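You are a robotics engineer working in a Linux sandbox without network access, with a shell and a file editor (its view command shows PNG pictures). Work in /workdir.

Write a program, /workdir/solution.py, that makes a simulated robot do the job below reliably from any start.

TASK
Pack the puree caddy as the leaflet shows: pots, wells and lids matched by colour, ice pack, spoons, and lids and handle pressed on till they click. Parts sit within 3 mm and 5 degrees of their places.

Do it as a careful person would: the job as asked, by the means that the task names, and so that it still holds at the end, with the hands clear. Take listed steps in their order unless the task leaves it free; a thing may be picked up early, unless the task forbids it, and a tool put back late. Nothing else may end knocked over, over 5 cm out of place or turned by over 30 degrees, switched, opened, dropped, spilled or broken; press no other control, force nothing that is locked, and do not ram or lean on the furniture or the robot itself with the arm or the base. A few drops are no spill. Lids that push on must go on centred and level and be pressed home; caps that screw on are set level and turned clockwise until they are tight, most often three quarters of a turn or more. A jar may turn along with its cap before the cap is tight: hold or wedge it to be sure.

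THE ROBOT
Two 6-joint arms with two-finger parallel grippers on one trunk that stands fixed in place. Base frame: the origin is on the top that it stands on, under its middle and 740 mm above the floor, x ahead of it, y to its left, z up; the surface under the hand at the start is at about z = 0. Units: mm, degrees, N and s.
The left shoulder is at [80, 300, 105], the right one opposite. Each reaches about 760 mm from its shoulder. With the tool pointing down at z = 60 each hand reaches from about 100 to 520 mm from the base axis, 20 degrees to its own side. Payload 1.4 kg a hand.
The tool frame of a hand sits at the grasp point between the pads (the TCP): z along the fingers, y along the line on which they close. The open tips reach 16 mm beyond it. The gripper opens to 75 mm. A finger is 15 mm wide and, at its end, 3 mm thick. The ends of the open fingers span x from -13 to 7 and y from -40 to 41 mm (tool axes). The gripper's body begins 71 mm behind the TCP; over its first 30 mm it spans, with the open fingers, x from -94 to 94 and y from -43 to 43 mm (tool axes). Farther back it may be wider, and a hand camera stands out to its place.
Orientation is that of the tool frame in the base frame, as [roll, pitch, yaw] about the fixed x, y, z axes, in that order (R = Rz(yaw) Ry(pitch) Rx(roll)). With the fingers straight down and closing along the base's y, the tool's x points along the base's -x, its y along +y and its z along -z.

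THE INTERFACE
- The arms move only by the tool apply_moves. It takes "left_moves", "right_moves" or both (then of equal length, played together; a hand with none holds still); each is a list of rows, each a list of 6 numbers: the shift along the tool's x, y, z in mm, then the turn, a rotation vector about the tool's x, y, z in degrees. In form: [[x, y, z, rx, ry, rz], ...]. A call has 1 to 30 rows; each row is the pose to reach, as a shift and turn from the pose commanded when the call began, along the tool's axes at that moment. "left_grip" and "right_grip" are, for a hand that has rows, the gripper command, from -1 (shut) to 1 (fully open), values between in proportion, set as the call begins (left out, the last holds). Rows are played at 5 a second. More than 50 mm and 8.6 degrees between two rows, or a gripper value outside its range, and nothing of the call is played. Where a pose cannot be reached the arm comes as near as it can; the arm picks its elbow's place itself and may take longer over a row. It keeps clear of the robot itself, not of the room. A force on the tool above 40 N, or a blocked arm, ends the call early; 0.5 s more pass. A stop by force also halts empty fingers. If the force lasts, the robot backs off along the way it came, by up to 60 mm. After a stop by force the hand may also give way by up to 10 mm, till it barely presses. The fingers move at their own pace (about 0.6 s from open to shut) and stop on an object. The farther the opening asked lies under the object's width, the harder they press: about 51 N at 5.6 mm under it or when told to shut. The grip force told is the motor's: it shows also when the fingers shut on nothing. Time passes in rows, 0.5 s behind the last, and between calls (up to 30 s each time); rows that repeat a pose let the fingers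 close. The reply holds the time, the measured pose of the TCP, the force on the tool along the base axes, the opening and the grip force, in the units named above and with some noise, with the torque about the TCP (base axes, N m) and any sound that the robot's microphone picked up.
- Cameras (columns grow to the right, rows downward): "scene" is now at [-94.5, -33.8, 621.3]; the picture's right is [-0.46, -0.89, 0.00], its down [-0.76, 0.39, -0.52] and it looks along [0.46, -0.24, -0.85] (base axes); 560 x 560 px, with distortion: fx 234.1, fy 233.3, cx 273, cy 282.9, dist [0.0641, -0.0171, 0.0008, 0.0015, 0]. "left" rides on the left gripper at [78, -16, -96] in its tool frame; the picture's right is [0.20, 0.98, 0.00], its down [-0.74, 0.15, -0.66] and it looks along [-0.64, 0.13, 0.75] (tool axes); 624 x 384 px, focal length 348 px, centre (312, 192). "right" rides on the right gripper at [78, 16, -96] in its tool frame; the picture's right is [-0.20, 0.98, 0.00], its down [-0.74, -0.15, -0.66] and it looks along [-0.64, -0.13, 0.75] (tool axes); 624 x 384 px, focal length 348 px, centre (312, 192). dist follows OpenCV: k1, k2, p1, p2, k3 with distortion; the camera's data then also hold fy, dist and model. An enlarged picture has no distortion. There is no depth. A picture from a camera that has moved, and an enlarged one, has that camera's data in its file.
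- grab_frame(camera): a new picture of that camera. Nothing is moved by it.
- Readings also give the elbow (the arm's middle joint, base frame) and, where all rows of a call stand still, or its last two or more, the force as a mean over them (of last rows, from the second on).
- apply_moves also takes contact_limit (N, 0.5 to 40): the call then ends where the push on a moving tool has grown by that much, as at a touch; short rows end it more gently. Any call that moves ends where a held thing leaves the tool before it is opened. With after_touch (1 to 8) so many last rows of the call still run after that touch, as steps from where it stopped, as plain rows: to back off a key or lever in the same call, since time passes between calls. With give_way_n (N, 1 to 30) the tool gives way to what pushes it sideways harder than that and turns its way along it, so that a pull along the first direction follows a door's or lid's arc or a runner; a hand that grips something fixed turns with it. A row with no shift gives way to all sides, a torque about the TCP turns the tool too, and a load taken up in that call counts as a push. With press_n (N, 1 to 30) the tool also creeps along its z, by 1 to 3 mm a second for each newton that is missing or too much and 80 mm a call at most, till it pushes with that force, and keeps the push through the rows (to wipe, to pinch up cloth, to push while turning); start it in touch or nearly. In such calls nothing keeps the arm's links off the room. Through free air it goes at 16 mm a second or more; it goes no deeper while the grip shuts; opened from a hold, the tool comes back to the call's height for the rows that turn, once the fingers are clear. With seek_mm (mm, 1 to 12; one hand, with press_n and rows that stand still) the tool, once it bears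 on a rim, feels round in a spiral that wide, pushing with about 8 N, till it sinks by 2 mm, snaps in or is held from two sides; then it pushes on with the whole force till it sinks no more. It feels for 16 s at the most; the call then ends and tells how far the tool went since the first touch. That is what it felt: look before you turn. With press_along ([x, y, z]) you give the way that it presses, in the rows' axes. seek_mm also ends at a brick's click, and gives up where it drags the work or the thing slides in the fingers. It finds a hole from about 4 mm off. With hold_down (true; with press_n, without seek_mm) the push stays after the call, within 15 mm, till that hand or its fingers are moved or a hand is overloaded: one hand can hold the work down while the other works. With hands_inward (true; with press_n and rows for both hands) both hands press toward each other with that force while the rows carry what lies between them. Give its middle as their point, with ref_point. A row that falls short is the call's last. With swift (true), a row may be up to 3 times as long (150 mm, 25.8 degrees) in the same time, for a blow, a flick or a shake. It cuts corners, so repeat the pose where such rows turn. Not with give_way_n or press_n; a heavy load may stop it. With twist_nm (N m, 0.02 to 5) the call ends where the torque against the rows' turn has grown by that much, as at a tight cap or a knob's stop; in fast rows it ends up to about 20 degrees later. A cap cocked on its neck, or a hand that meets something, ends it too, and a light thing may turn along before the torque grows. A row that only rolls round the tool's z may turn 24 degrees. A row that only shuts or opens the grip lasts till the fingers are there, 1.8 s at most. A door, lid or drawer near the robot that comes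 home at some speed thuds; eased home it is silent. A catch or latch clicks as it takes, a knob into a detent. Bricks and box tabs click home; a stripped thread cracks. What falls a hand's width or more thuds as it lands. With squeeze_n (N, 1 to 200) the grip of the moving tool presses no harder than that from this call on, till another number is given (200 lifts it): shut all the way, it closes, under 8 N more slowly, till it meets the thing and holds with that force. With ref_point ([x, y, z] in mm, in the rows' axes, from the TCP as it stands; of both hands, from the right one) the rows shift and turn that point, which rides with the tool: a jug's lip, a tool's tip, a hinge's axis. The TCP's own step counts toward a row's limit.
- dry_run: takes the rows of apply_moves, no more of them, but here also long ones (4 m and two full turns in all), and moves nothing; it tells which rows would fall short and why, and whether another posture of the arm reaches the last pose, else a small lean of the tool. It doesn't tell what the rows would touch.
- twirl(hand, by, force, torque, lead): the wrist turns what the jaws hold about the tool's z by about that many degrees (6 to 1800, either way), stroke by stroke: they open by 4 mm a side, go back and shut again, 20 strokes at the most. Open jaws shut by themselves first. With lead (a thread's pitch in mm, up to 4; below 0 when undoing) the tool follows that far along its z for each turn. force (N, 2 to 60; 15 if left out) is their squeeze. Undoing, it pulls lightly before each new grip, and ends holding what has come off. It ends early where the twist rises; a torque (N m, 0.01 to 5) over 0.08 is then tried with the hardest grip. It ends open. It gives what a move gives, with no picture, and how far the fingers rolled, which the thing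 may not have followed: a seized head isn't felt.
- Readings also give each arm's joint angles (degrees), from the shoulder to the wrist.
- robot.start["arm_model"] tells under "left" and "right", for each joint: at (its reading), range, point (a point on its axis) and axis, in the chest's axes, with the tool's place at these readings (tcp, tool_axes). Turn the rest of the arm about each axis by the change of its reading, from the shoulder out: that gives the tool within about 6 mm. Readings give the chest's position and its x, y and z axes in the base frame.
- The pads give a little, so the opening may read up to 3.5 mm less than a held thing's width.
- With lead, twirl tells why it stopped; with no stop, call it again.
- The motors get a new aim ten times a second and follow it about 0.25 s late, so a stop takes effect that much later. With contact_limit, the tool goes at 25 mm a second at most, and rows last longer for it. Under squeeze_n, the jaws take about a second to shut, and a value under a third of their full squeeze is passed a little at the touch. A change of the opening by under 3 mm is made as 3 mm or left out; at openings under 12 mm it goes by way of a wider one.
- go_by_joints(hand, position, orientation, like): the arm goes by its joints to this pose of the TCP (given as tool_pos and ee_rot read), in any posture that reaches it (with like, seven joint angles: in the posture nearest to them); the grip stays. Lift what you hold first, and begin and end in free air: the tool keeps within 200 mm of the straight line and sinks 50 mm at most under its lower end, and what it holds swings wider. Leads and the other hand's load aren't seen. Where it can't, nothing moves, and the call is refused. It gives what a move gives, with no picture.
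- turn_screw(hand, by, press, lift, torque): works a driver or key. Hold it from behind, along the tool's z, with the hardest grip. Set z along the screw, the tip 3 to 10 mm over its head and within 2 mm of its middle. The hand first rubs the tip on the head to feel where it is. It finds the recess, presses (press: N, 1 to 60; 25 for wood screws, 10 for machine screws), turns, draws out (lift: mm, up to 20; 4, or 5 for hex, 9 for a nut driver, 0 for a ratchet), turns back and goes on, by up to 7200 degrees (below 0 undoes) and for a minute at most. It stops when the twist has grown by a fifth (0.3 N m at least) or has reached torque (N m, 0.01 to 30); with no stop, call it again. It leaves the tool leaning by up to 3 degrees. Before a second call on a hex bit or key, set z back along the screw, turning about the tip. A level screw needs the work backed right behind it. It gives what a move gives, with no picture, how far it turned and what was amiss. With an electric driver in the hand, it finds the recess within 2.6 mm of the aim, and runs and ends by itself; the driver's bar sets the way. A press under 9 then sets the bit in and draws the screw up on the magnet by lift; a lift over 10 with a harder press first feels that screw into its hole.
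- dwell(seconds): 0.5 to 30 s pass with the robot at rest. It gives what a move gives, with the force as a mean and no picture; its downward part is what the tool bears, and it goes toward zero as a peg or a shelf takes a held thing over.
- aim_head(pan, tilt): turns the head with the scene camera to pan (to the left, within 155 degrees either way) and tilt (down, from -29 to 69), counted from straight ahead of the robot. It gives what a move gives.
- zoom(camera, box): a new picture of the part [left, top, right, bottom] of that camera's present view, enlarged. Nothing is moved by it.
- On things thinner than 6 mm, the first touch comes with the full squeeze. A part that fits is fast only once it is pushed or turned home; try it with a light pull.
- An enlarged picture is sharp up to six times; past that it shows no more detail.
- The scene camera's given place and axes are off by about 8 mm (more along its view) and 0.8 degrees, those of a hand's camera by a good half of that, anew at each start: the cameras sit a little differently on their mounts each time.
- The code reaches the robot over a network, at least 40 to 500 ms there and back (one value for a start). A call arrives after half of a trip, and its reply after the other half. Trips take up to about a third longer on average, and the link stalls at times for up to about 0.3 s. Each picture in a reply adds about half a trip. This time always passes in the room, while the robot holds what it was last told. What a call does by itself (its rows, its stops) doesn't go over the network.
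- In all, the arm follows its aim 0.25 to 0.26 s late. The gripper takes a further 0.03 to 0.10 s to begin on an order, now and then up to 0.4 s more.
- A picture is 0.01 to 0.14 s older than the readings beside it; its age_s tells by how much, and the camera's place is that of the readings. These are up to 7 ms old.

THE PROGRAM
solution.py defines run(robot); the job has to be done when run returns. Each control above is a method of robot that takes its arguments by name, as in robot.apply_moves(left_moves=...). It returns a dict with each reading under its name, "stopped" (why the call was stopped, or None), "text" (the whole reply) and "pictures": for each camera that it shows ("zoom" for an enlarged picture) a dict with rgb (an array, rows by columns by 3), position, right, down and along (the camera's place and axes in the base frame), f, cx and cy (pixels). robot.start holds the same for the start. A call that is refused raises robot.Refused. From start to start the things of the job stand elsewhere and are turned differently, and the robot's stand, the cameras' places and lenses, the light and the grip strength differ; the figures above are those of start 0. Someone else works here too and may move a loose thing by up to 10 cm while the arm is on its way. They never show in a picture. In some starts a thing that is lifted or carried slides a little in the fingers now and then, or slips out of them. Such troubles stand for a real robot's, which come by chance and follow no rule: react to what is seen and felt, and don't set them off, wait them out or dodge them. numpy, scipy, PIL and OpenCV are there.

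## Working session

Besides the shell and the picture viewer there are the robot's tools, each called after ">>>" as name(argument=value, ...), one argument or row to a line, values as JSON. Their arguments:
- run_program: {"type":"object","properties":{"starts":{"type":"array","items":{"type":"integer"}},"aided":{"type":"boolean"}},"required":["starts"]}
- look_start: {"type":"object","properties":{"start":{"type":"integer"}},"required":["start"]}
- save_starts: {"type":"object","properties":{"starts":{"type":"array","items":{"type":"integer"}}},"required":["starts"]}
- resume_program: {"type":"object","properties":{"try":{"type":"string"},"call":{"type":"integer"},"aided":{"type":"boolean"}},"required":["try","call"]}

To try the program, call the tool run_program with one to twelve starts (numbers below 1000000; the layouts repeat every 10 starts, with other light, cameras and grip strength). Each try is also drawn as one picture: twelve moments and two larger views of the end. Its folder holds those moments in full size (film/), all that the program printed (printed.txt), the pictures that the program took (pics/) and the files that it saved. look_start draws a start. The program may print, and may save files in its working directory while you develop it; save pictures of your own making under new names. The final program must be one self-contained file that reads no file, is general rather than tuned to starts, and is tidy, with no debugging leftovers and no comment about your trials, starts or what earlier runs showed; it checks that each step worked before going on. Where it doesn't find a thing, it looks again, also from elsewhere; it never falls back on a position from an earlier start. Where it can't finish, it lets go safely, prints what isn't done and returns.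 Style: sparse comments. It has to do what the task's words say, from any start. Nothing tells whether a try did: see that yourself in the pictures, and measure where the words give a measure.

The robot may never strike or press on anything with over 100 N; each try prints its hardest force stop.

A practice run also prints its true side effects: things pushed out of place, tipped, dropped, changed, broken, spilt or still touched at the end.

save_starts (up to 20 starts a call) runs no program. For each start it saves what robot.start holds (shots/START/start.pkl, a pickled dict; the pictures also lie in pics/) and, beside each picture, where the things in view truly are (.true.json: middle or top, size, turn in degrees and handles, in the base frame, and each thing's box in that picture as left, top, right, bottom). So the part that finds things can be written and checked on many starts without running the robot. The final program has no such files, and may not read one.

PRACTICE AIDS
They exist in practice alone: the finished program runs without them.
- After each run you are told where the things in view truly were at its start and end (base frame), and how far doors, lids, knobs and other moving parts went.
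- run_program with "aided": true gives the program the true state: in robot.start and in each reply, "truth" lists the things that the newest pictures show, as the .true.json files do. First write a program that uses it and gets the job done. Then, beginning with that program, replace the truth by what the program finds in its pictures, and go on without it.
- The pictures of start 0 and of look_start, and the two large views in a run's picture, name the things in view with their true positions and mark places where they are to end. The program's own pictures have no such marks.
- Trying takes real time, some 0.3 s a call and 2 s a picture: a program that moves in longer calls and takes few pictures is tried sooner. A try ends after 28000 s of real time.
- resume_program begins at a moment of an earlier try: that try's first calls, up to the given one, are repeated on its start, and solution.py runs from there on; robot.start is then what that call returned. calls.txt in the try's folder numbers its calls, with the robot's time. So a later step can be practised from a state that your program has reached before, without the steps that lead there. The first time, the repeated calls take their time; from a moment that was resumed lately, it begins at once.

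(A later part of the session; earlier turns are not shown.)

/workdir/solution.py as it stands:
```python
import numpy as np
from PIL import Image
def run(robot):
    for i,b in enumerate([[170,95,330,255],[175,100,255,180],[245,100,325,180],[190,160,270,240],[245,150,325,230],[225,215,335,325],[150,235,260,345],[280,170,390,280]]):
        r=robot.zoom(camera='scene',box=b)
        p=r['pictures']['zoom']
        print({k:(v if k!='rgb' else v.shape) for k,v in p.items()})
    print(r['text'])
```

>>> run_program(
  starts=[0],
)

```text
start 0: the program ran to its end; ended at 5 s after 8 calls; force stops 0; side effects: none; picture: runs/003_start0/film.png
truly, at the start (base frame, mm): puree caddy middle [284.0, -241.0, 15.0], turned -91.0 degrees; carrot puree pot middle [318.0, 69.0, 39.0], turned -112.0 degrees; pea puree pot middle [238.0, -32.0, 39.0], turned -92.0 degrees; plum puree pot middle [323.0, -27.0, 39.0], turned -72.0 degrees; banana puree pot middle [233.0, 64.0, 39.0], turned -52.0 degrees; ice pack middle [420.0, 26.0, 35.0], turned -87.0 degrees; feeding spoon middle [395.0, -440.0, 71.0], turned -90.0 degrees; feeding spoon middle [395.0, -520.0, 71.0], turned -90.0 degrees; orange pot lid middle [240.0, -528.0, 15.0], turned -90.0 degrees; green pot lid middle [325.0, -432.0, 15.0], turned -90.0 degrees; purple pot lid middle [240.0, -432.0, 15.0], turned -90.0 degrees; yellow pot lid middle [325.0, -528.0, 15.0], turned -90.0 degrees; caddy handle middle [437.0, -480.0, 70.0], turned -90.0 degrees; right caddy parts board middle [325.0, -480.0, 17.0], turned -90.0 degrees; small laundry bin middle [305.0, -735.0, 38.0], turned -90.0 degrees; orange t-shirt middle [317.0, -742.0, 33.0], its own corners (two of the hem, then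 the upper outer ends) [[262.0, -773.0, 6.0], [273.0, -707.0, 6.0], [298.0, -658.0, 8.0], [345.0, -766.0, 5.0]], the middle of its top edge [317.0, -680.0, 31.0], 21% lying open
truly, at the end (base frame, mm): puree caddy middle [284.0, -241.0, 15.0], turned -91.0 degrees; carrot puree pot middle [318.0, 69.0, 39.0], turned -112.0 degrees; pea puree pot middle [238.0, -32.0, 39.0], turned -92.0 degrees; plum puree pot middle [323.0, -27.0, 39.0], turned -72.0 degrees; banana puree pot middle [233.0, 64.0, 39.0], turned -52.0 degrees; ice pack middle [420.0, 26.0, 35.0], turned -87.0 degrees; feeding spoon middle [395.0, -440.0, 71.0], turned -90.0 degrees; feeding spoon middle [395.0, -520.0, 71.0], turned -90.0 degrees; orange pot lid middle [240.0, -528.0, 15.0], turned -90.0 degrees; green pot lid middle [325.0, -432.0, 15.0], turned -90.0 degrees; purple pot lid middle [240.0, -432.0, 15.0], turned -90.0 degrees; yellow pot lid middle [325.0, -528.0, 15.0], turned -90.0 degrees; caddy handle middle [437.0, -480.0, 70.0], turned -90.0 degrees; right caddy parts board middle [325.0, -480.0, 17.0], turned -90.0 degrees; small laundry bin middle [305.0, -735.0, 38.0], turned -90.0 degrees; orange t-shirt middle [317.0, -742.0, 33.0], its own corners (two of the hem, then the upper outer ends) [[262.0, -773.0, 6.0], [273.0, -707.0, 6.0], [298.0, -658.0, 8.0], [345.0, -766.0, 5.0]], the middle of its top edge [317.0, -680.0, 31.0], 21% lying open
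{'position': array([-94.5, -33.8, 621.3]), 'right': array([-0.4589, -0.8885,  0.    ]), 'down': array([-0.7582,  0.3916, -0.5214]), 'along': array([ 0.4633, -0.2392, -0.8533]), 'f': 826.3, 'cx': 359.7, 'cy': 651.6, 'age_s': 0.044, 'rgb': (560, 560, 3)}
{'position': array([-94.5, -33.8, 621.3]), 'right': array([-0.4589, -0.8885,  0.    ]), 'down': array([-0.7582,  0.3916, -0.5214]), 'along': array([ 0.4633, -0.2392, -0.8533]), 'f': 1666.6, 'cx': 685.6, 'cy': 1275.3, 'age_s': 0.015, 'rgb': (560, 560, 3)}
{'position': array([-94.5, -33.8, 621.3]), 'right': array([-0.4589, -0.8885,  0.    ]), 'down': array([-0.7582,  0.3916, -0.5214]), 'along': array([ 0.4633, -0.2392, -0.8533]), 'f': 1661.6, 'cx': 196.7, 'cy': 1274.1, 'age_s': 0.019, 'rgb': (560, 560, 3)}
{'position': array([-94.5, -33.8, 621.3]), 'right': array([-0.4589, -0.8885,  0.    ]), 'down': array([-0.7582,  0.3916, -0.5214]), 'along': array([ 0.4633, -0.2392, -0.8533]), 'f': 1650.2, 'cx': 580.8, 'cy': 858.9, 'age_s': 0.033, 'rgb': (560, 560, 3)}
{'position': array([-94.5, -33.8, 621.3]), 'right': array([-0.4589, -0.8885,  0.    ]), 'down': array([-0.7582,  0.3916, -0.5214]), 'along': array([ 0.4633, -0.2392, -0.8533]), 'f': 1647.0, 'cx': 196.6, 'cy': 926.4, 'age_s': 0.046, 'rgb': (560, 560, 3)}
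{'position': array([-94.5, -33.8, 621.3]), 'right': array([-0.4589, -0.8885,  0.    ]), 'down': array([-0.7582,  0.3916, -0.5214]), 'along': array([ 0.4633, -0.2392, -0.8533]), 'f': 1192.8, 'cx': 244.9, 'cy': 345.4, 'age_s': 0.037, 'rgb': (560, 560, 3)}
{'position': array([-94.5, -33.8, 621.3]), 'right': array([-0.4589, -0.8885,  0.    ]), 'down': array([-0.7582,  0.3916, -0.5214]), 'along': array([ 0.4633, -0.2392, -0.8533]), 'f': 1192.0, 'cx': 621.8, 'cy': 244.1, 'age_s': 0.028, 'rgb': (560, 560, 3)}
{'position': array([-94.5, -33.8, 621.3]), 'right': array([-0.4589, -0.8885,  0.    ]), 'down': array([-0.7582,  0.3916, -0.5214]), 'along': array([ 0.4633, -0.2392, -0.8533]), 'f': 1203.0, 'cx': -33.2, 'cy': 574.8, 'age_s': 0.032, 'rgb': (560, 560, 3)}
5.14 times; it has an f, cx and cy of its own
```

```bash
cd /workdir; ls runs/003_start0 runs/003_start0/*/; cat runs/003_start0/calls.txt; python3 -c "
from PIL import Image
import glob
fs=sorted(glob.glob('runs/003_start0/pics/*zoom*.png'))
im=Image.new('RGB',(1120,1120))
for i,f in enumerate(fs[1:5]): im.paste(Image.open(f),((i%2)*560,(i//2)*560))
im.save('pics/a.png')
im=Image.new('RGB',(1120,1120))
for i,f in enumerate([fs[0]]+fs[5:8]): im.paste(Image.open(f),((i%2)*560,(i//2)*560))
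im.save('pics/b.png')
"
```

```text
runs/003_start0:
calls.txt
film
film.png
pics
printed.txt
solution.py

runs/003_start0/film/:
00_0s.png
01_0s.png
02_0s.png
03_0s.png
04_0s.png
05_0s.png
06_5s.png
07_5s.png
08_5s.png
09_5s.png
10_5s.png
11_5s.png

runs/003_start0/pics/:
000_left.json
000_left.png
000_right.json
000_right.png
000_scene.json
000_scene.png
001_zoom.json
001_zoom.png
002_zoom.json
002_zoom.png
003_zoom.json
003_zoom.png
004_zoom.json
004_zoom.png
005_zoom.json
005_zoom.png
006_zoom.json
006_zoom.png
007_zoom.json
007_zoom.png
008_zoom.json
008_zoom.png
1 0.2 s zoom
2 0.8 s zoom
3 1.4 s zoom
4 1.9 s zoom
5 2.5 s zoom
6 3.1 s zoom
7 3.7 s zoom
8 4.3 s zoom
```

View /workdir/pics/a.png

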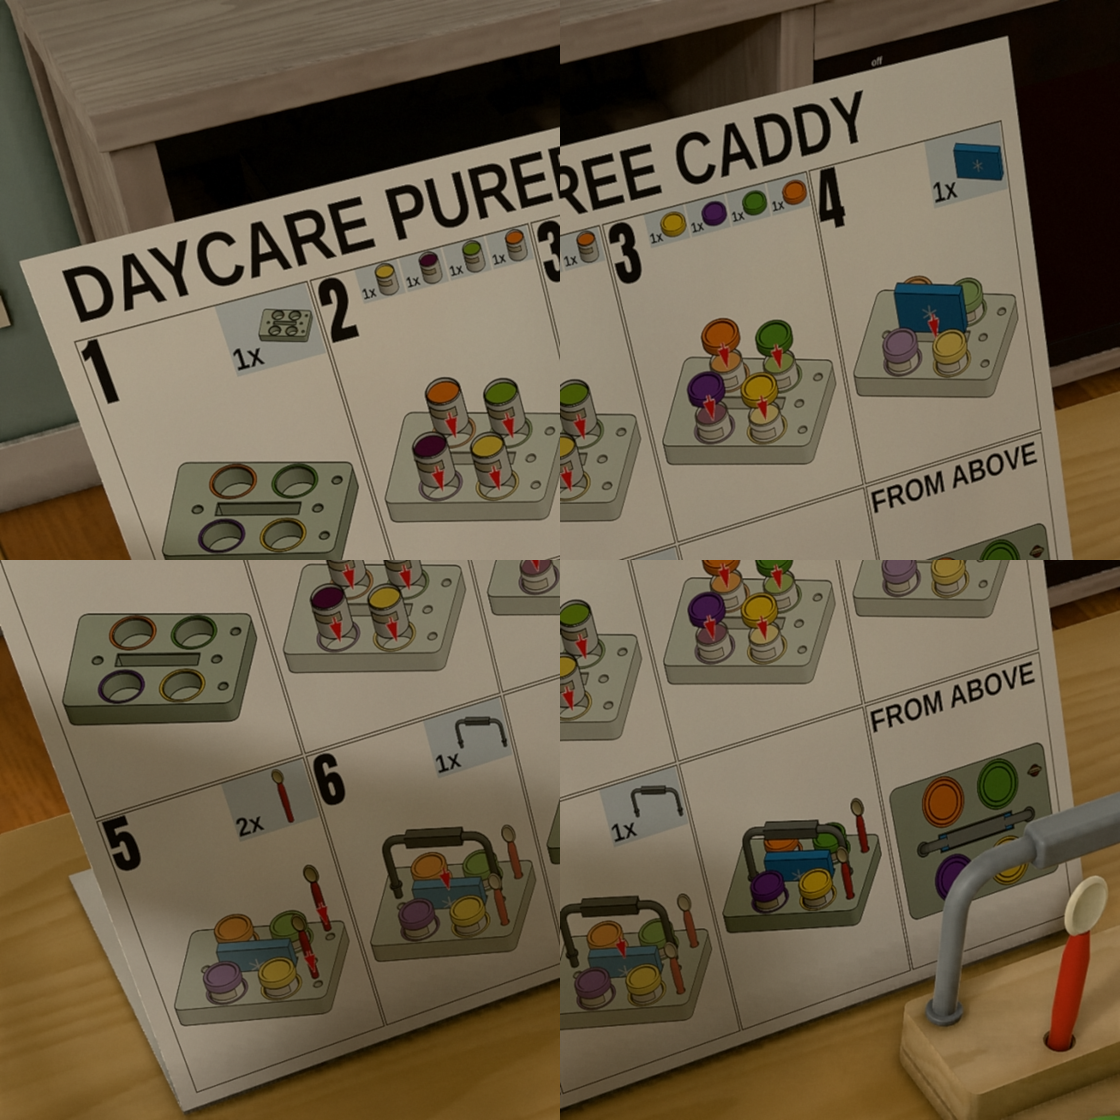

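View /workdir/pics/b.png

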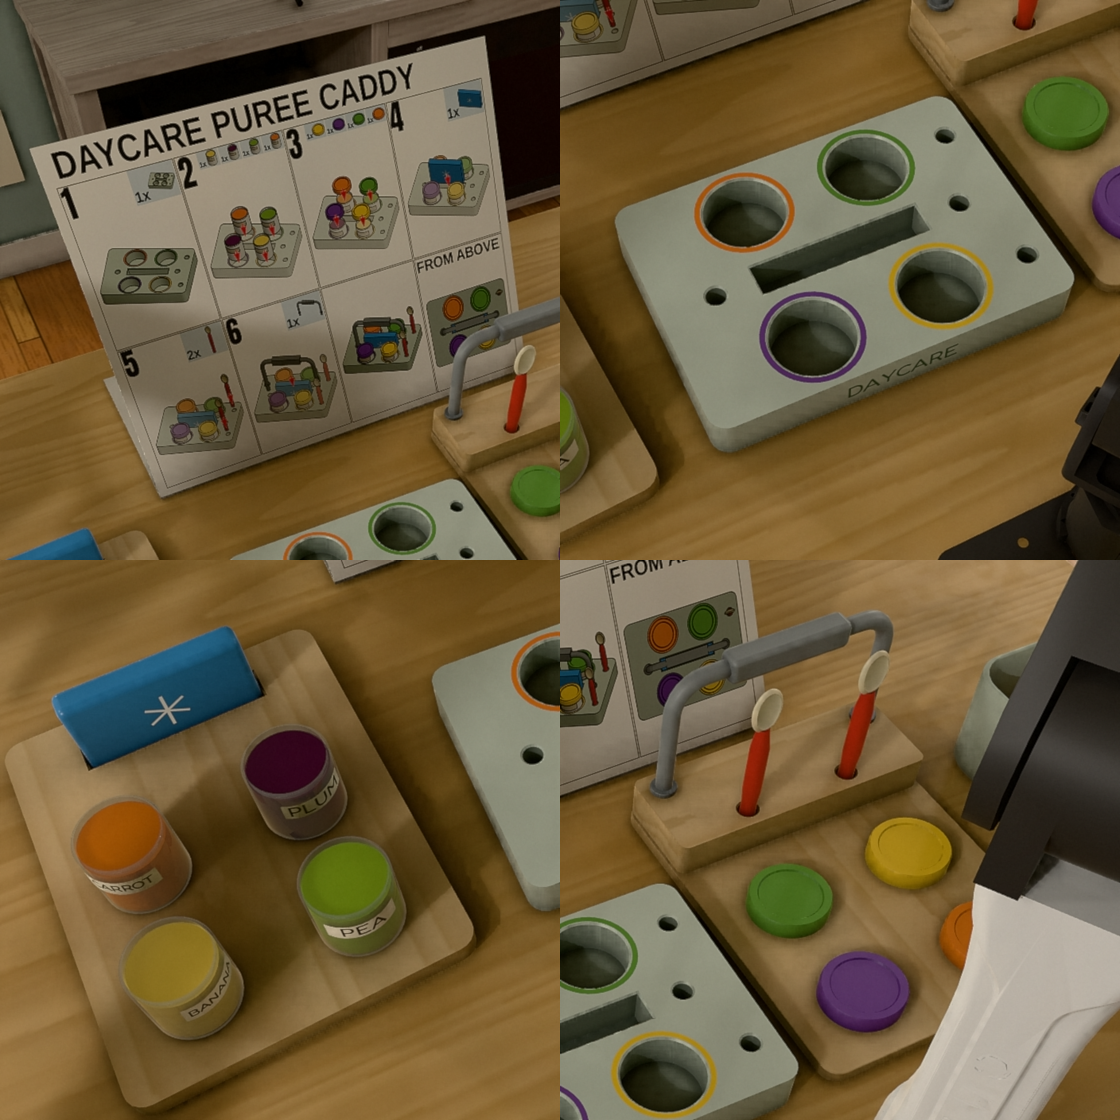

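View /workdir/runs/003_start0/film.png

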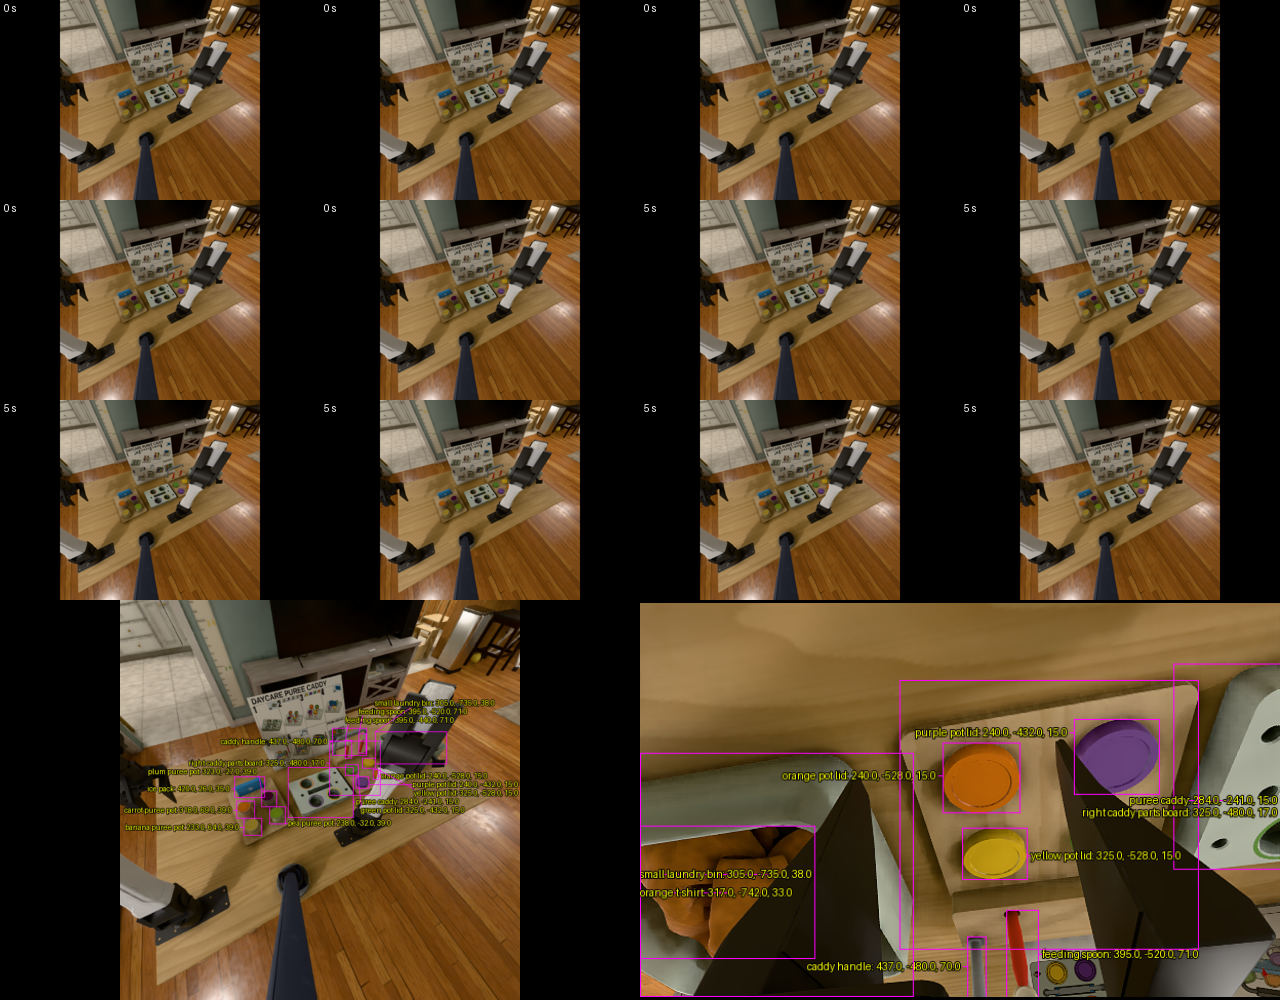

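```bash
cd /workdir; mkdir -p dev; cat > dev/kin.py <<'E'
import numpy as np, pickle
from scipy.spatial.transform import Rotation as Ro
from scipy.optimize import least_squares
S=pickle.load(open('/workdir/shots/0/start.pkl','rb'))
def fk(m,q,full=False):
    R=np.eye(3);t=np.zeros(3);out=[]
    for i in range(7):
        a=np.array(m['axis'][i]);p=np.array(m['point'][i])
        if not a.any(): continue
        out.append((R@p+t+[0,0,105],R@a))
        r=Ro.from_rotvec(a/np.linalg.norm(a)*np.radians(q[i]-m['at'][i])).as_matrix()
        t=t+R@(p-r@p);R=R@r
    res=R@m['tcp']+t+[0,0,105],R@np.array(m['tool_axes']).T
    return (res,out) if full else res
def ik(m,p,R,q0=None):
    idx=[0,1,3,4,5,6]
    q=np.array(m['at'] if q0 is None else q0,float)
    rg=np.array(m['range'])[idx]
    def f(x):
        q[idx]=x
        pp,RR=fk(m,q)
        return np.r_[pp-p,200*Ro.from_matrix(RR@R.T).as_rotvec()]
    r=least_squares(f,np.clip(q[idx],rg[:,0]+.1,rg[:,1]-.1),bounds=(rg[:,0],rg[:,1]))
    q[idx]=r.x
    return q,np.linalg.norm(r.fun)
def down(yaw=0,lean=0,az=0):
    return Ro.from_rotvec(np.radians(lean)*np.array([np.sin(np.radians(az)),-np.cos(np.radians(az)),0])).as_matrix()@Ro.from_euler('z',yaw,degrees=True).as_matrix()@np.diag([-1.,1,-1])
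if __name__=='__main__':
    m=S['arm_model']['right']
    for z in (25,60,100,140,180,220,260):
        print(z,[ (r,round(ik(m,np.array([60+r,-300,z]),down())[1]),round(ik(m,np.array([60+r,-300,z]),down())[0][4])) for r in (130,170,250,330,400,440,470,490,505)])
E
python3 dev/kin.py
python3 -c "
from PIL import Image
import json
im=Image.new('RGB',(1500,1200))
for s in range(12):
    d=json.load(open(f'shots/{s}/pics/000_scene.true.json'))
    b=d['things'][0]['box']; cx=(b[0]+b[2])//2; cy=(b[1]+b[3])//2
    import pickle
    rgb=pickle.load(open(f'shots/{s}/start.pkl','rb'))['pictures']['scene']['rgb']
    im.paste(Image.fromarray(rgb).crop((cx-150,cy-110,cx+125,cy+55)).resize((500,300),Image.LANCZOS),((s%3)*500,(s//3)*300))
im.save('pics/a.png')
"
```

```text
25 [(130, 0, 55), (170, 0, 53), (250, 0, 53), (330, 0, 58), (400, 0, 68), (440, 0, 77), (470, 4, 88), (490, 15, 88), (505, 25, 88)]
60 [(130, 0, 64), (170, 0, 62), (250, 0, 61), (330, 0, 66), (400, 0, 75), (440, 0, 86), (470, 13, 88), (490, 24, 88), (505, 33, 88)]
100 [(130, 0, 74), (170, 0, 71), (250, 0, 70), (330, 0, 74), (400, 0, 85), (440, 12, 88), (470, 26, 88), (490, 36, 88), (505, 44, 88)]
140 [(130, 0, 83), (170, 0, 80), (250, 0, 79), (330, 0, 84), (400, 13, 88), (440, 28, 88), (470, 41, 88), (490, 50, 88), (505, 58, 88)]
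180 [(130, 13, 88), (170, 4, 88), (250, 1, 88), (330, 13, 88), (400, 32, 88), (440, 46, 88), (470, 57, 88), (490, 66, 88), (505, 73, 88)]
220 [(130, 44, 88), (170, 34, 88), (250, 27, 88), (330, 36, 88), (400, 52, 88), (440, 64, 88), (470, 75, 88), (490, 83, 88), (505, 90, 88)]
260 [(130, 73, 88), (170, 62, 88), (250, 54, 88), (330, 59, 88), (400, 72, 88), (440, 84, 88), (470, 94, 88), (490, 101, 88), (505, 107, 88)]
```

View /workdir/pics/a.png

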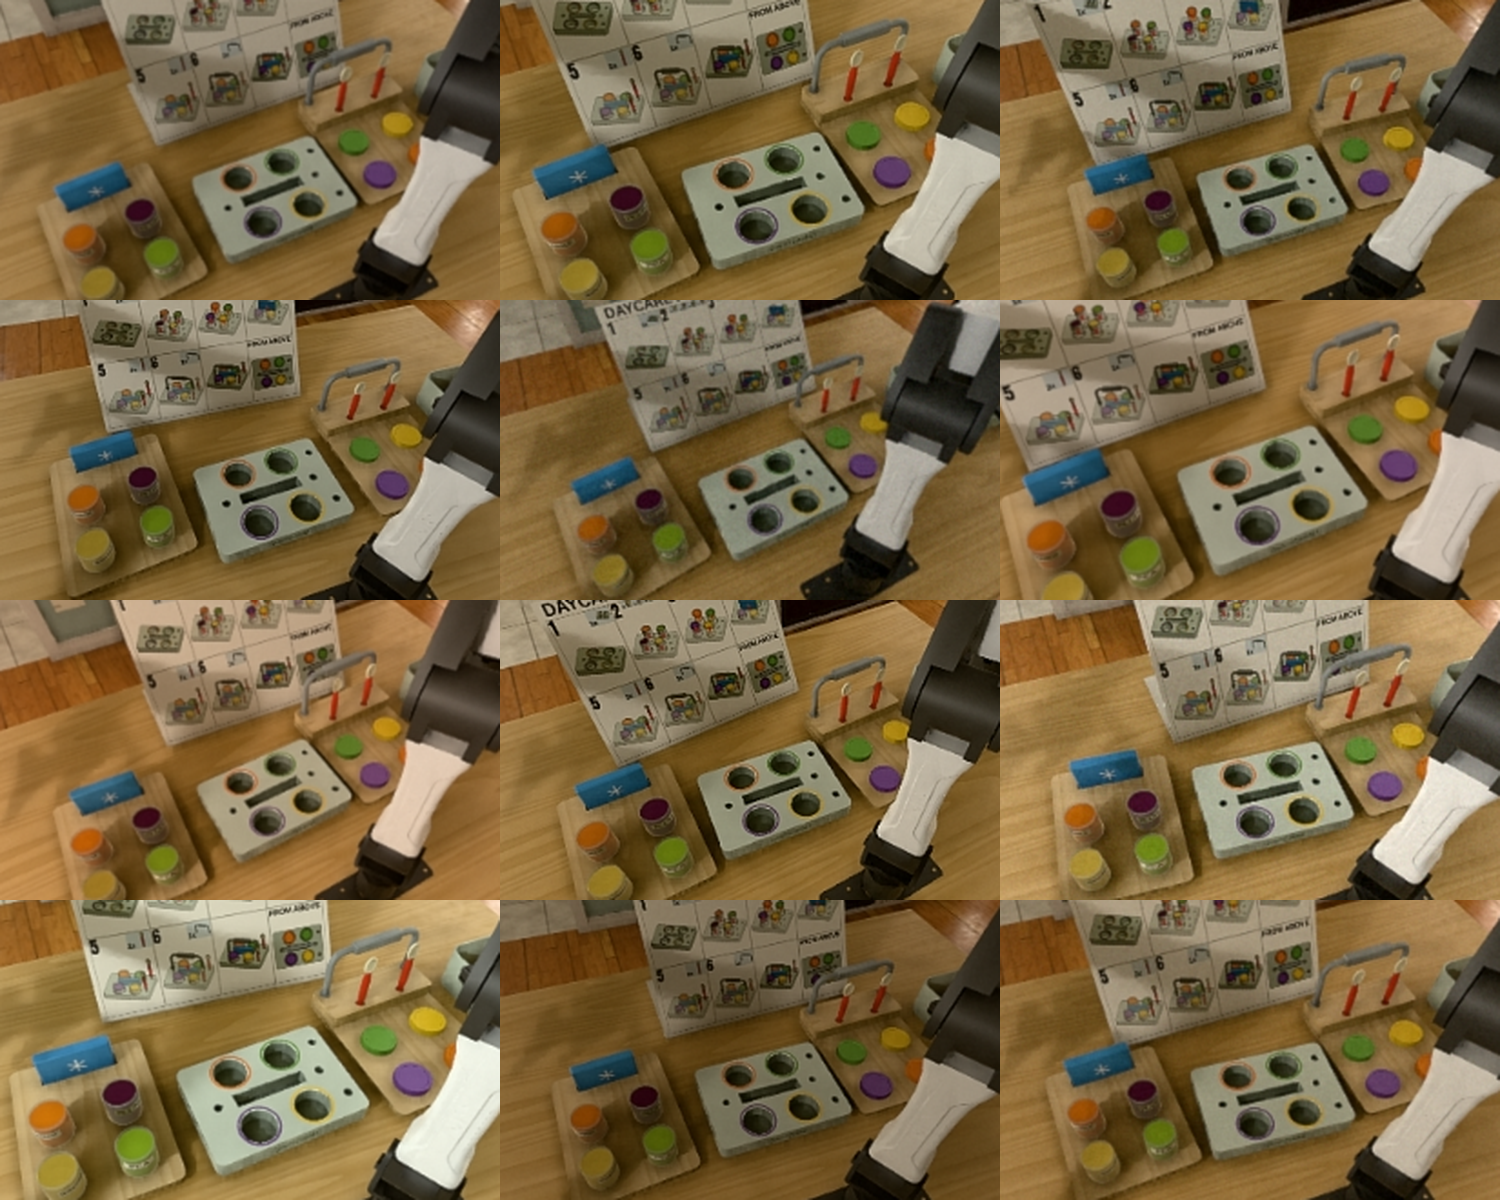

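```bash
cd /workdir; cat > dev/base0.py <<'E'
import numpy as np, pickle, time
from scipy.spatial.transform import Rotation as Ro
def rv(v): return Ro.from_rotvec(np.radians(v)).as_matrix()
def down(yaw=0,lean=0,az=0):
    a=np.radians(az)
    return rv(lean*np.array([np.sin(a),-np.cos(a),0]))@rv([0,0,yaw])@np.diag([-1.,1,-1])
LOG=[]
class Arm:
    def __init__(s,robot):
        s.r=robot; s.last=robot.start
        s.p,s.R=s.read()
    def read(s):
        return np.array(s.last['right_tool_pos']),Ro.from_euler('xyz',s.last['right_ee_rot'],degrees=True).as_matrix()
    def move(s,p,R,step=30,hold=1,tag='',**kw):
        p=np.array(p,float)
        d=s.R.T@(p-s.p); w=np.degrees(Ro.from_matrix(s.R.T@R).as_rotvec())
        n=max(1,int(np.ceil(max(np.linalg.norm(d)/step,np.linalg.norm(w)/7))))
        rows=[list(np.r_[d,w]*min(1,(i+1)/n)) for i in range(n+hold)]
        s.last=s.r.apply_moves(right_moves=rows,**kw)
        s.p,s.R=p,R
        LOG.append(dict(s.last,cmd=(p,R),tag=tag))
        pm,Rm=s.read()
        print(tag,'t',s.last['time_s'],'err',np.round(pm-p,1),np.round(np.degrees(Ro.from_matrix(Rm@R.T).as_rotvec()),1),'F',s.last['right_wrist_force'],s.last['stopped'],list(s.last.get('pictures',{})))
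        return s.last
    def zoom(s,cam,box,tag=''):
        r=s.r.zoom(camera=cam,box=box); LOG.append(dict(r,tag=tag)); return r
E
cat dev/base0.py > solution.py; cat >> solution.py <<'E'
def run(robot):
    a=Arm(robot)
    r=a.move([200,-400,170],down(0),tag='a'); print(r['text']); print(r.keys())
    r=a.move([260,-240,160],down(0),tag='b')
    r=a.zoom('scene',[220,130,380,290]); print(r.keys())
    r=a.move([260,-240,160],down(0),tag='c',right_grip=0,hold=4)
    r=a.move([260,-240,160],down(0),tag='d',right_grip=-1,hold=4)
    r=a.zoom('right',[208,100,416,228]); print({k:(v if k!='rgb' else v.shape) for k,v in r['pictures']['zoom'].items()})
    r=a.zoom('right',[262,110,362,210]); print({k:(v if k!='rgb' else v.shape) for k,v in r['pictures']['zoom'].items()})
    r=a.move([260,-240,110],down(0),tag='e')
    r=a.move([260,-240,110],down(60),tag='f',right_grip=1)
    r=a.zoom('scene',[220,130,380,290])
    r=a.move([280,-240,110],down(-90),tag='g')
    r=a.zoom('scene',[220,130,380,290])
    print(robot.dry_run(right_moves=[[0,300,0,0,0,0],[0,-300,0,0,0,0]]))
    r=robot.dwell(seconds=0.5); print(r['text'])
    r=robot.grab_frame(camera='right'); print(r['text'],r.keys())
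    pickle.dump(LOG,open('log.pkl','wb'))
E
```

```text
(no output)
```

>>> run_program(
  starts=[0],
)

```text
start 0: the program ran to its end; ended at 24 s after 15 calls; force stops 0; side effects: none; picture: runs/004_start0/film.png
truly, at the start (base frame, mm): puree caddy middle [284.0, -241.0, 15.0], turned -91.0 degrees; carrot puree pot middle [318.0, 69.0, 39.0], turned -112.0 degrees; pea puree pot middle [238.0, -32.0, 39.0], turned -92.0 degrees; plum puree pot middle [323.0, -27.0, 39.0], turned -72.0 degrees; banana puree pot middle [233.0, 64.0, 39.0], turned -52.0 degrees; ice pack middle [420.0, 26.0, 35.0], turned -87.0 degrees; feeding spoon middle [395.0, -440.0, 71.0], turned -90.0 degrees; feeding spoon middle [395.0, -520.0, 71.0], turned -90.0 degrees; orange pot lid middle [240.0, -528.0, 15.0], turned -90.0 degrees; green pot lid middle [325.0, -432.0, 15.0], turned -90.0 degrees; purple pot lid middle [240.0, -432.0, 15.0], turned -90.0 degrees; yellow pot lid middle [325.0, -528.0, 15.0], turned -90.0 degrees; caddy handle middle [437.0, -480.0, 70.0], turned -90.0 degrees; right caddy parts board middle [325.0, -480.0, 17.0], turned -90.0 degrees; small laundry bin middle [305.0, -735.0, 38.0], turned -90.0 degrees; orange t-shirt middle [317.0, -742.0, 33.0], its own corners (two of the hem, then the upper outer ends) [[262.0, -773.0, 6.0], [273.0, -707.0, 6.0], [298.0, -658.0, 8.0], [345.0, -766.0, 5.0]], the middle of its top edge [317.0, -680.0, 31.0], 21% lying open
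truly, at the end (base frame, mm): puree caddy middle [284.0, -241.0, 15.0], turned -91.0 degrees; carrot puree pot middle [318.0, 69.0, 39.0], turned -112.0 degrees; pea puree pot middle [238.0, -32.0, 39.0], turned -92.0 degrees; plum puree pot middle [323.0, -27.0, 39.0], turned -72.0 degrees; banana puree pot middle [233.0, 64.0, 39.0], turned -52.0 degrees; ice pack middle [420.0, 26.0, 35.0], turned -87.0 degrees; feeding spoon middle [395.0, -440.0, 71.0], turned -90.0 degrees; feeding spoon middle [395.0, -520.0, 71.0], turned -90.0 degrees; orange pot lid middle [240.0, -528.0, 15.0], turned -90.0 degrees; green pot lid middle [325.0, -432.0, 15.0], turned -90.0 degrees; purple pot lid middle [240.0, -432.0, 15.0], turned -90.0 degrees; yellow pot lid middle [325.0, -528.0, 15.0], turned -90.0 degrees; caddy handle middle [437.0, -480.0, 70.0], turned -90.0 degrees; right caddy parts board middle [325.0, -480.0, 17.0], turned -90.0 degrees; left caddy parts board middle [321.0, 21.0, 7.0], turned -87.0 degrees; puree caddy leaflet middle [586.0, -312.0, 133.0], turned -90.0 degrees
pos', 'right_ee_rot', 'right_wrist_force', 'right_torque', 'right_width', 'right_grasp_force', 'right_joint angles', 'right_elbow', "right joints allow a turn about the tool's z of", 'chest position', 'chest axes', 'head pan, tilt', 'pictures'])
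b t 4.2 err [-2.8  1.9  0.5] [0.3 0.3 0.6] F [-3.1, -0.7, -1.7] None []
dict_keys(['stopped', 'text', '3.54 times; it has an f, cx and cy of its own', 'pictures'])
c t 6.9 err [-2.5  1.7  0.6] [0.3 0.2 0.2] F [-0.6, -0.2, -0.2] None []
d t 9.0 err [-2.6  2.1  0.7] [0.3 0.2 0.4] F [-0.9, -1.0, -1.2] None []
{'position': array([ 180.4, -222.6,  257.3]), 'right': array([0.1966, 0.9804, 0.0053]), 'down': array([ 0.7416, -0.1522,  0.6534]), 'along': array([ 0.6414, -0.1245, -0.757 ]), 'f': 1043.7, 'cx': 312.0, 'cy': 276.0, 'age_s': 0.034, 'rgb': (384, 624, 3)}
{'position': array([ 180.4, -222.6,  257.3]), 'right': array([0.1966, 0.9804, 0.0053]), 'down': array([ 0.7416, -0.1522,  0.6535]), 'along': array([ 0.6415, -0.1245, -0.757 ]), 'f': 1335.9, 'cx': 312.0, 'cy': 314.9, 'age_s': 0.028, 'rgb': (384, 624, 3)}
e t 11.6 err [-2.1  1.9  2.4] [0.3 0.3 0.3] F [1.8, -0.3, 1.5] None []
f t 14.6 err [-1.1  0.8  0. ] [ 0.2  0.1 -0.7] F [2.6, 2.8, 0.4] None []
g t 20.7 err [ 0.3  0.2 -0.1] [ 0.1 -0.3  0.8] F [2.7, 0.5, 0.5] None []
{'stopped': None, 'text': 'right hand would fall short: row 1, 2 (row 1: joint 4 at its end (1 is at the shoulder); short by 73.0 mm and 0.0 degrees; no clear posture reaches the last pose from here)', 'right hand would fall short': 'row 1, 2 (row 1: joint 4 at its end (1 is at the shoulder); short by 73.0 mm and 0.0 degrees; no clear posture reaches the last pose from here)', 'pictures': {}}
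time_s: 23.0
left_tool_pos: [399.6, 296.5, 130.5]
left_ee_rot: [-179.6, 0.4, -179.5]
left_wrist_force: [0.5, 0.5, -1.1]
left_mean force: [0.05, 0.1, -0.01]
left_torque: [0.04, 0.02, 0.01]
left_width: 75.0
left_grasp_force: 0.0
left_joint angles: [0.3, 24.8, 0.0, 72.9, 81.8, 89.6, 0.8]
left_elbow: [191.1, 298.9, 344.9]
right_tool_pos: [280.4, -239.8, 109.8]
right_ee_rot: [179.8, -0.1, 90.5]
right_wrist_force: [3.2, 1.2, 0.5]
right_mean force: [2.68, 0.23, 1.19]
right_torque: [-0.01, -0.06, 0.05]
right_width: 74.8
right_grasp_force: 0.0
right_joint angles: [4.1, -11.2, 0.0, 118.2, 72.8, 89.9, 93.5]
right_elbow: [29.2, -302.1, 364.0]
chest position: [0.0, 0.0, 105.0]
chest axes: [[1.0, 0.0, 0.0], [0.0, 1.0, 0.0], [0.0, 0.0, 1.0]]
head pan, tilt: [-27.3, 58.6]
taken dict_keys(['stopped', 'text', 'taken', 'pictures'])
```

```bash
cd /workdir; ls runs/*4_start0 runs/*4_start0/pics
```

```text
runs/004_start0:
calls.txt
film
film.png
log.pkl
pics
printed.txt
solution.py

runs/004_start0/pics:
000_left.json
000_left.png
000_right.json
000_right.png
000_scene.json
000_scene.png
003_zoom.json
003_zoom.png
007_zoom.json
007_zoom.png
008_zoom.json
008_zoom.png
012_zoom.json
012_zoom.png
015_zoom.json
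015_zoom.png
018_right.json
018_right.png
```

```bash
cd /workdir; head -c 1500 runs/004_start0/printed.txt; cat > dev/mont.py <<'E'
import sys
from PIL import Image, ImageDraw
def mont(fs,out='pics/a.png',cols=3,scale=1.0):
    ims=[Image.open(f).convert('RGB') if isinstance(f,str) else Image.fromarray(f) for f in fs]
    ims=[i.resize((int(i.width*scale),int(i.height*scale)),Image.LANCZOS) for i in ims]
    w=max(i.width for i in ims)
    rows=[ims[k:k+cols] for k in range(0,len(ims),cols)]
    H=sum(max(i.height for i in r) for r in rows)
    im=Image.new('RGB',(w*min(cols,len(ims)),H));y=0;k=0
    for r in rows:
        for j,i in enumerate(r):
            im.paste(i,(j*w,y))
            if isinstance(fs[k],str): ImageDraw.Draw(im).text((j*w+3,y+3),fs[k].split('/')[-1],fill=(0,255,255))
            k+=1
        y+=max(i.height for i in r)
    im.save('/workdir/'+out)
if __name__=='__main__':
    mont(sys.argv[3:],cols=int(sys.argv[1]),scale=float(sys.argv[2]))
E
cd runs/004_start0/pics; python3 /workdir/dev/mont.py 3 0.9 003_zoom.png 012_zoom.png 015_zoom.png 007_zoom.png 008_zoom.png 018_right.png
```

```text
a t 1.9 err [ 2.2 -3.4 -1.4] [-0.   0.2  0.5] F [0.0, -0.1, -1.3] None []
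time_s: 1.9
left_tool_pos: [399.6, 296.5, 130.4]
left_ee_rot: [-179.6, 0.4, -179.5]
left_wrist_force: [0.9, -0.6, -0.8]
left_torque: [-0.02, 0.02, 0.01]
left_width: 75.0
left_grasp_force: 0.0
left_joint angles: [0.3, 24.8, 0.0, 72.9, 81.8, 89.6, 0.8]
left_elbow: [191.1, 298.9, 344.9]
right_tool_pos: [202.2, -403.4, 168.6]
right_ee_rot: [180.0, -0.2, -179.5]
right_wrist_force: [0.0, -0.1, -1.3]
right_torque: [-0.04, -0.03, 0.05]
right_width: 75.0
right_grasp_force: 0.0
right_joint angles: [-28.9, -12.0, 0.0, 105.4, 86.8, 90.1, -29.4]
right_elbow: [29.1, -282.9, 363.0]
right joints allow a turn about the tool's z of: [110.0, -30.0]
chest position: [0.0, 0.0, 105.0]
chest axes: [[1.0, 0.0, 0.0], [0.0, 1.0, 0.0], [0.0, 0.0, 1.0]]
head pan, tilt: [-27.3, 58.6]
dict_keys(['stopped', 'text', 'time_s', 'left_tool_pos', 'left_ee_rot', 'left_wrist_force', 'left_torque', 'left_width', 'left_grasp_force', 'left_joint angles', 'left_elbow', 'right_tool_pos', 'right_ee_rot', 'right_wrist_force', 'right_torque', 'right_width', 'right_grasp_force', 'right_joint angles', 'right_elbow', "right joints allow a turn about the tool's z of", 'chest position', 'chest axes', 'head pan, tilt', 'pictures'])
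b t 4.2 err [-2.8  1.9  0.5] [0.3 0.3 0.6] F [-3.1, -0.7, -1.7] None []
dict_keys(['stopped', 'text', '3.54 times; it has an f, cx and cy of its own', 'pictures'])
c t 6.9 err [-2.5  1.7  0.6] [0.3 0.2 0.2] F [-0.6, -0.2, -0.2
```

View /workdir/pics/a.png

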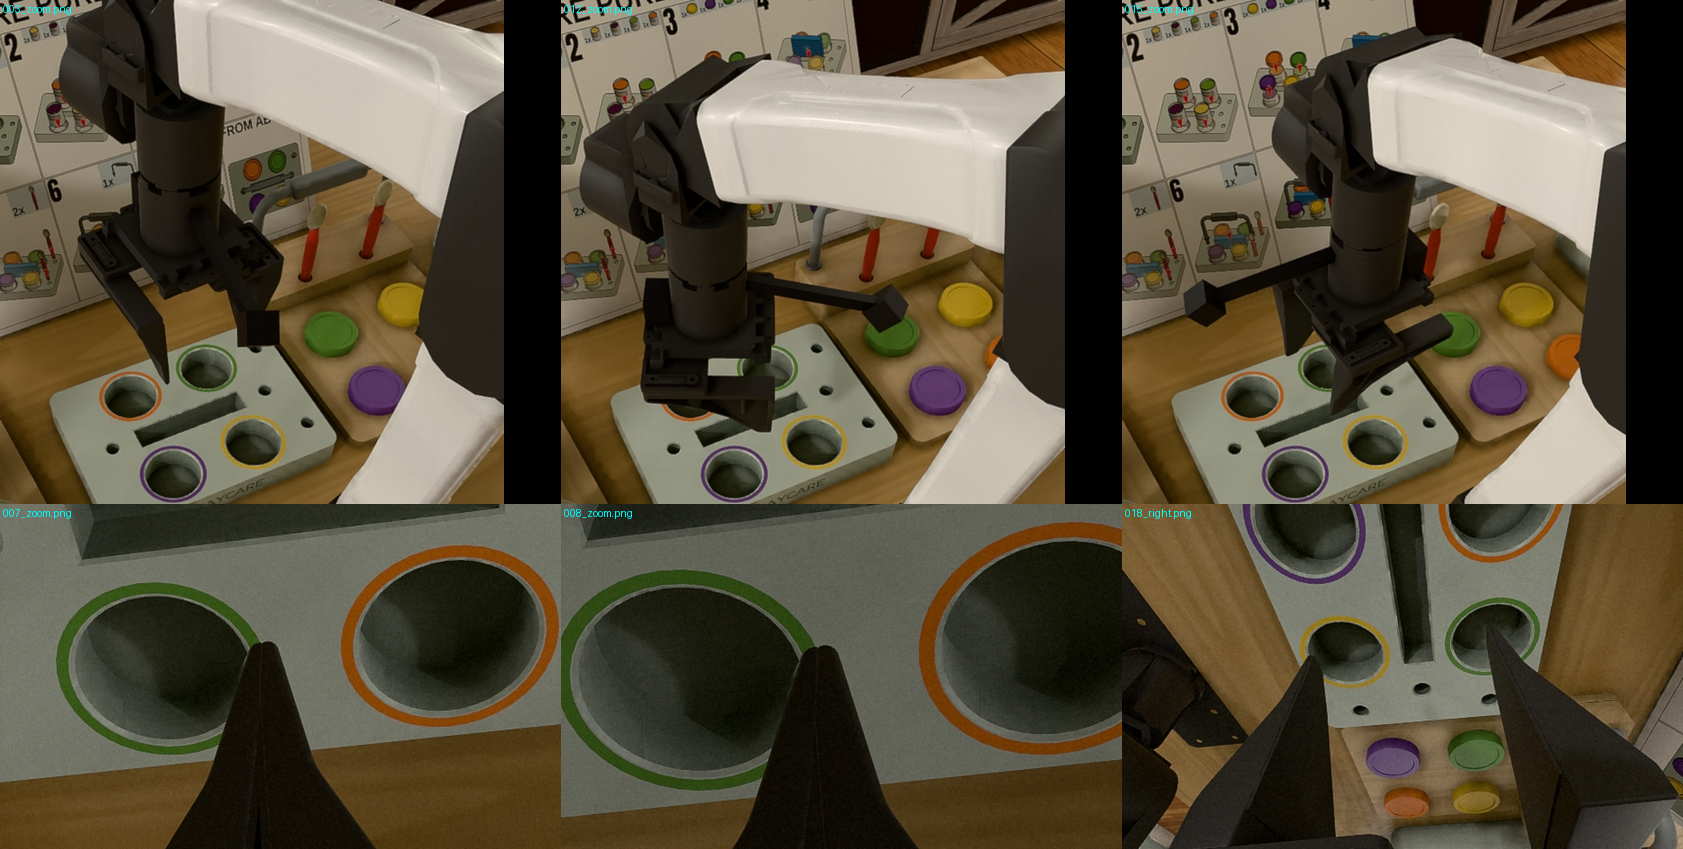

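```bash
cd /workdir; cat dev/base0.py > solution.py; cat >> solution.py <<'E'
def run(robot):
    a=Arm(robot)
    def shot(tag):
        r=robot.grab_frame(camera='right'); LOG.append(dict(a.last,pictures=r['pictures'],cmd=(a.p,a.R),tag=tag))
    a.move([170,-480,140],down(20))
    a.zoom('scene',[215,205,345,335],'sc')
    P=[([200,-420,130],down(60)),([280,-420,120],down(80)),([300,-380,100],down(90)),([300,-380,100],down(90,15,0)),([220,-350,80],down(45)),
       ([200,-240,150],down(0)),([200,-240,100],down(0)),([220,-240,70],down(0)),([220,-240,70],down(0,-10,0)),([220,-240,90],down(0,15,0)),
       ([220,-240,90],down(0,15,90)),([220,-240,90],down(0,15,-90)),([240,-200,90],down(-30)),([240,-280,90],down(30)),([280,-280,90],down(70)),
       ([280,-200,90],down(-70)),([330,-200,90],down(-85)),([330,-280,90],down(90)),([290,-160,140],down(-70)),([240,-130,120],down(-45)),
       ([240,-130,120],down(-45,15,45)),([300,-100,120],down(-65)),([330,-80,120],down(-70,10,45)),([240,-130,120],down(-45)),([200,-240,100],down(0)),([220,-350,80],down(45)),([200,-240,100],down(0))]
    for i,(p,R) in enumerate(P):
        a.move(p,R,tag=str(i)); shot('v%d'%i)
    for g in (1,0.6,0.2,-0.2,-0.6,-1):
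        a.move(a.p,a.R,right_grip=g,hold=4); shot('g')
    pickle.dump([l for l in LOG if l.get('pictures')],open('log.pkl','wb'))
E
```

```text
(no output)
```

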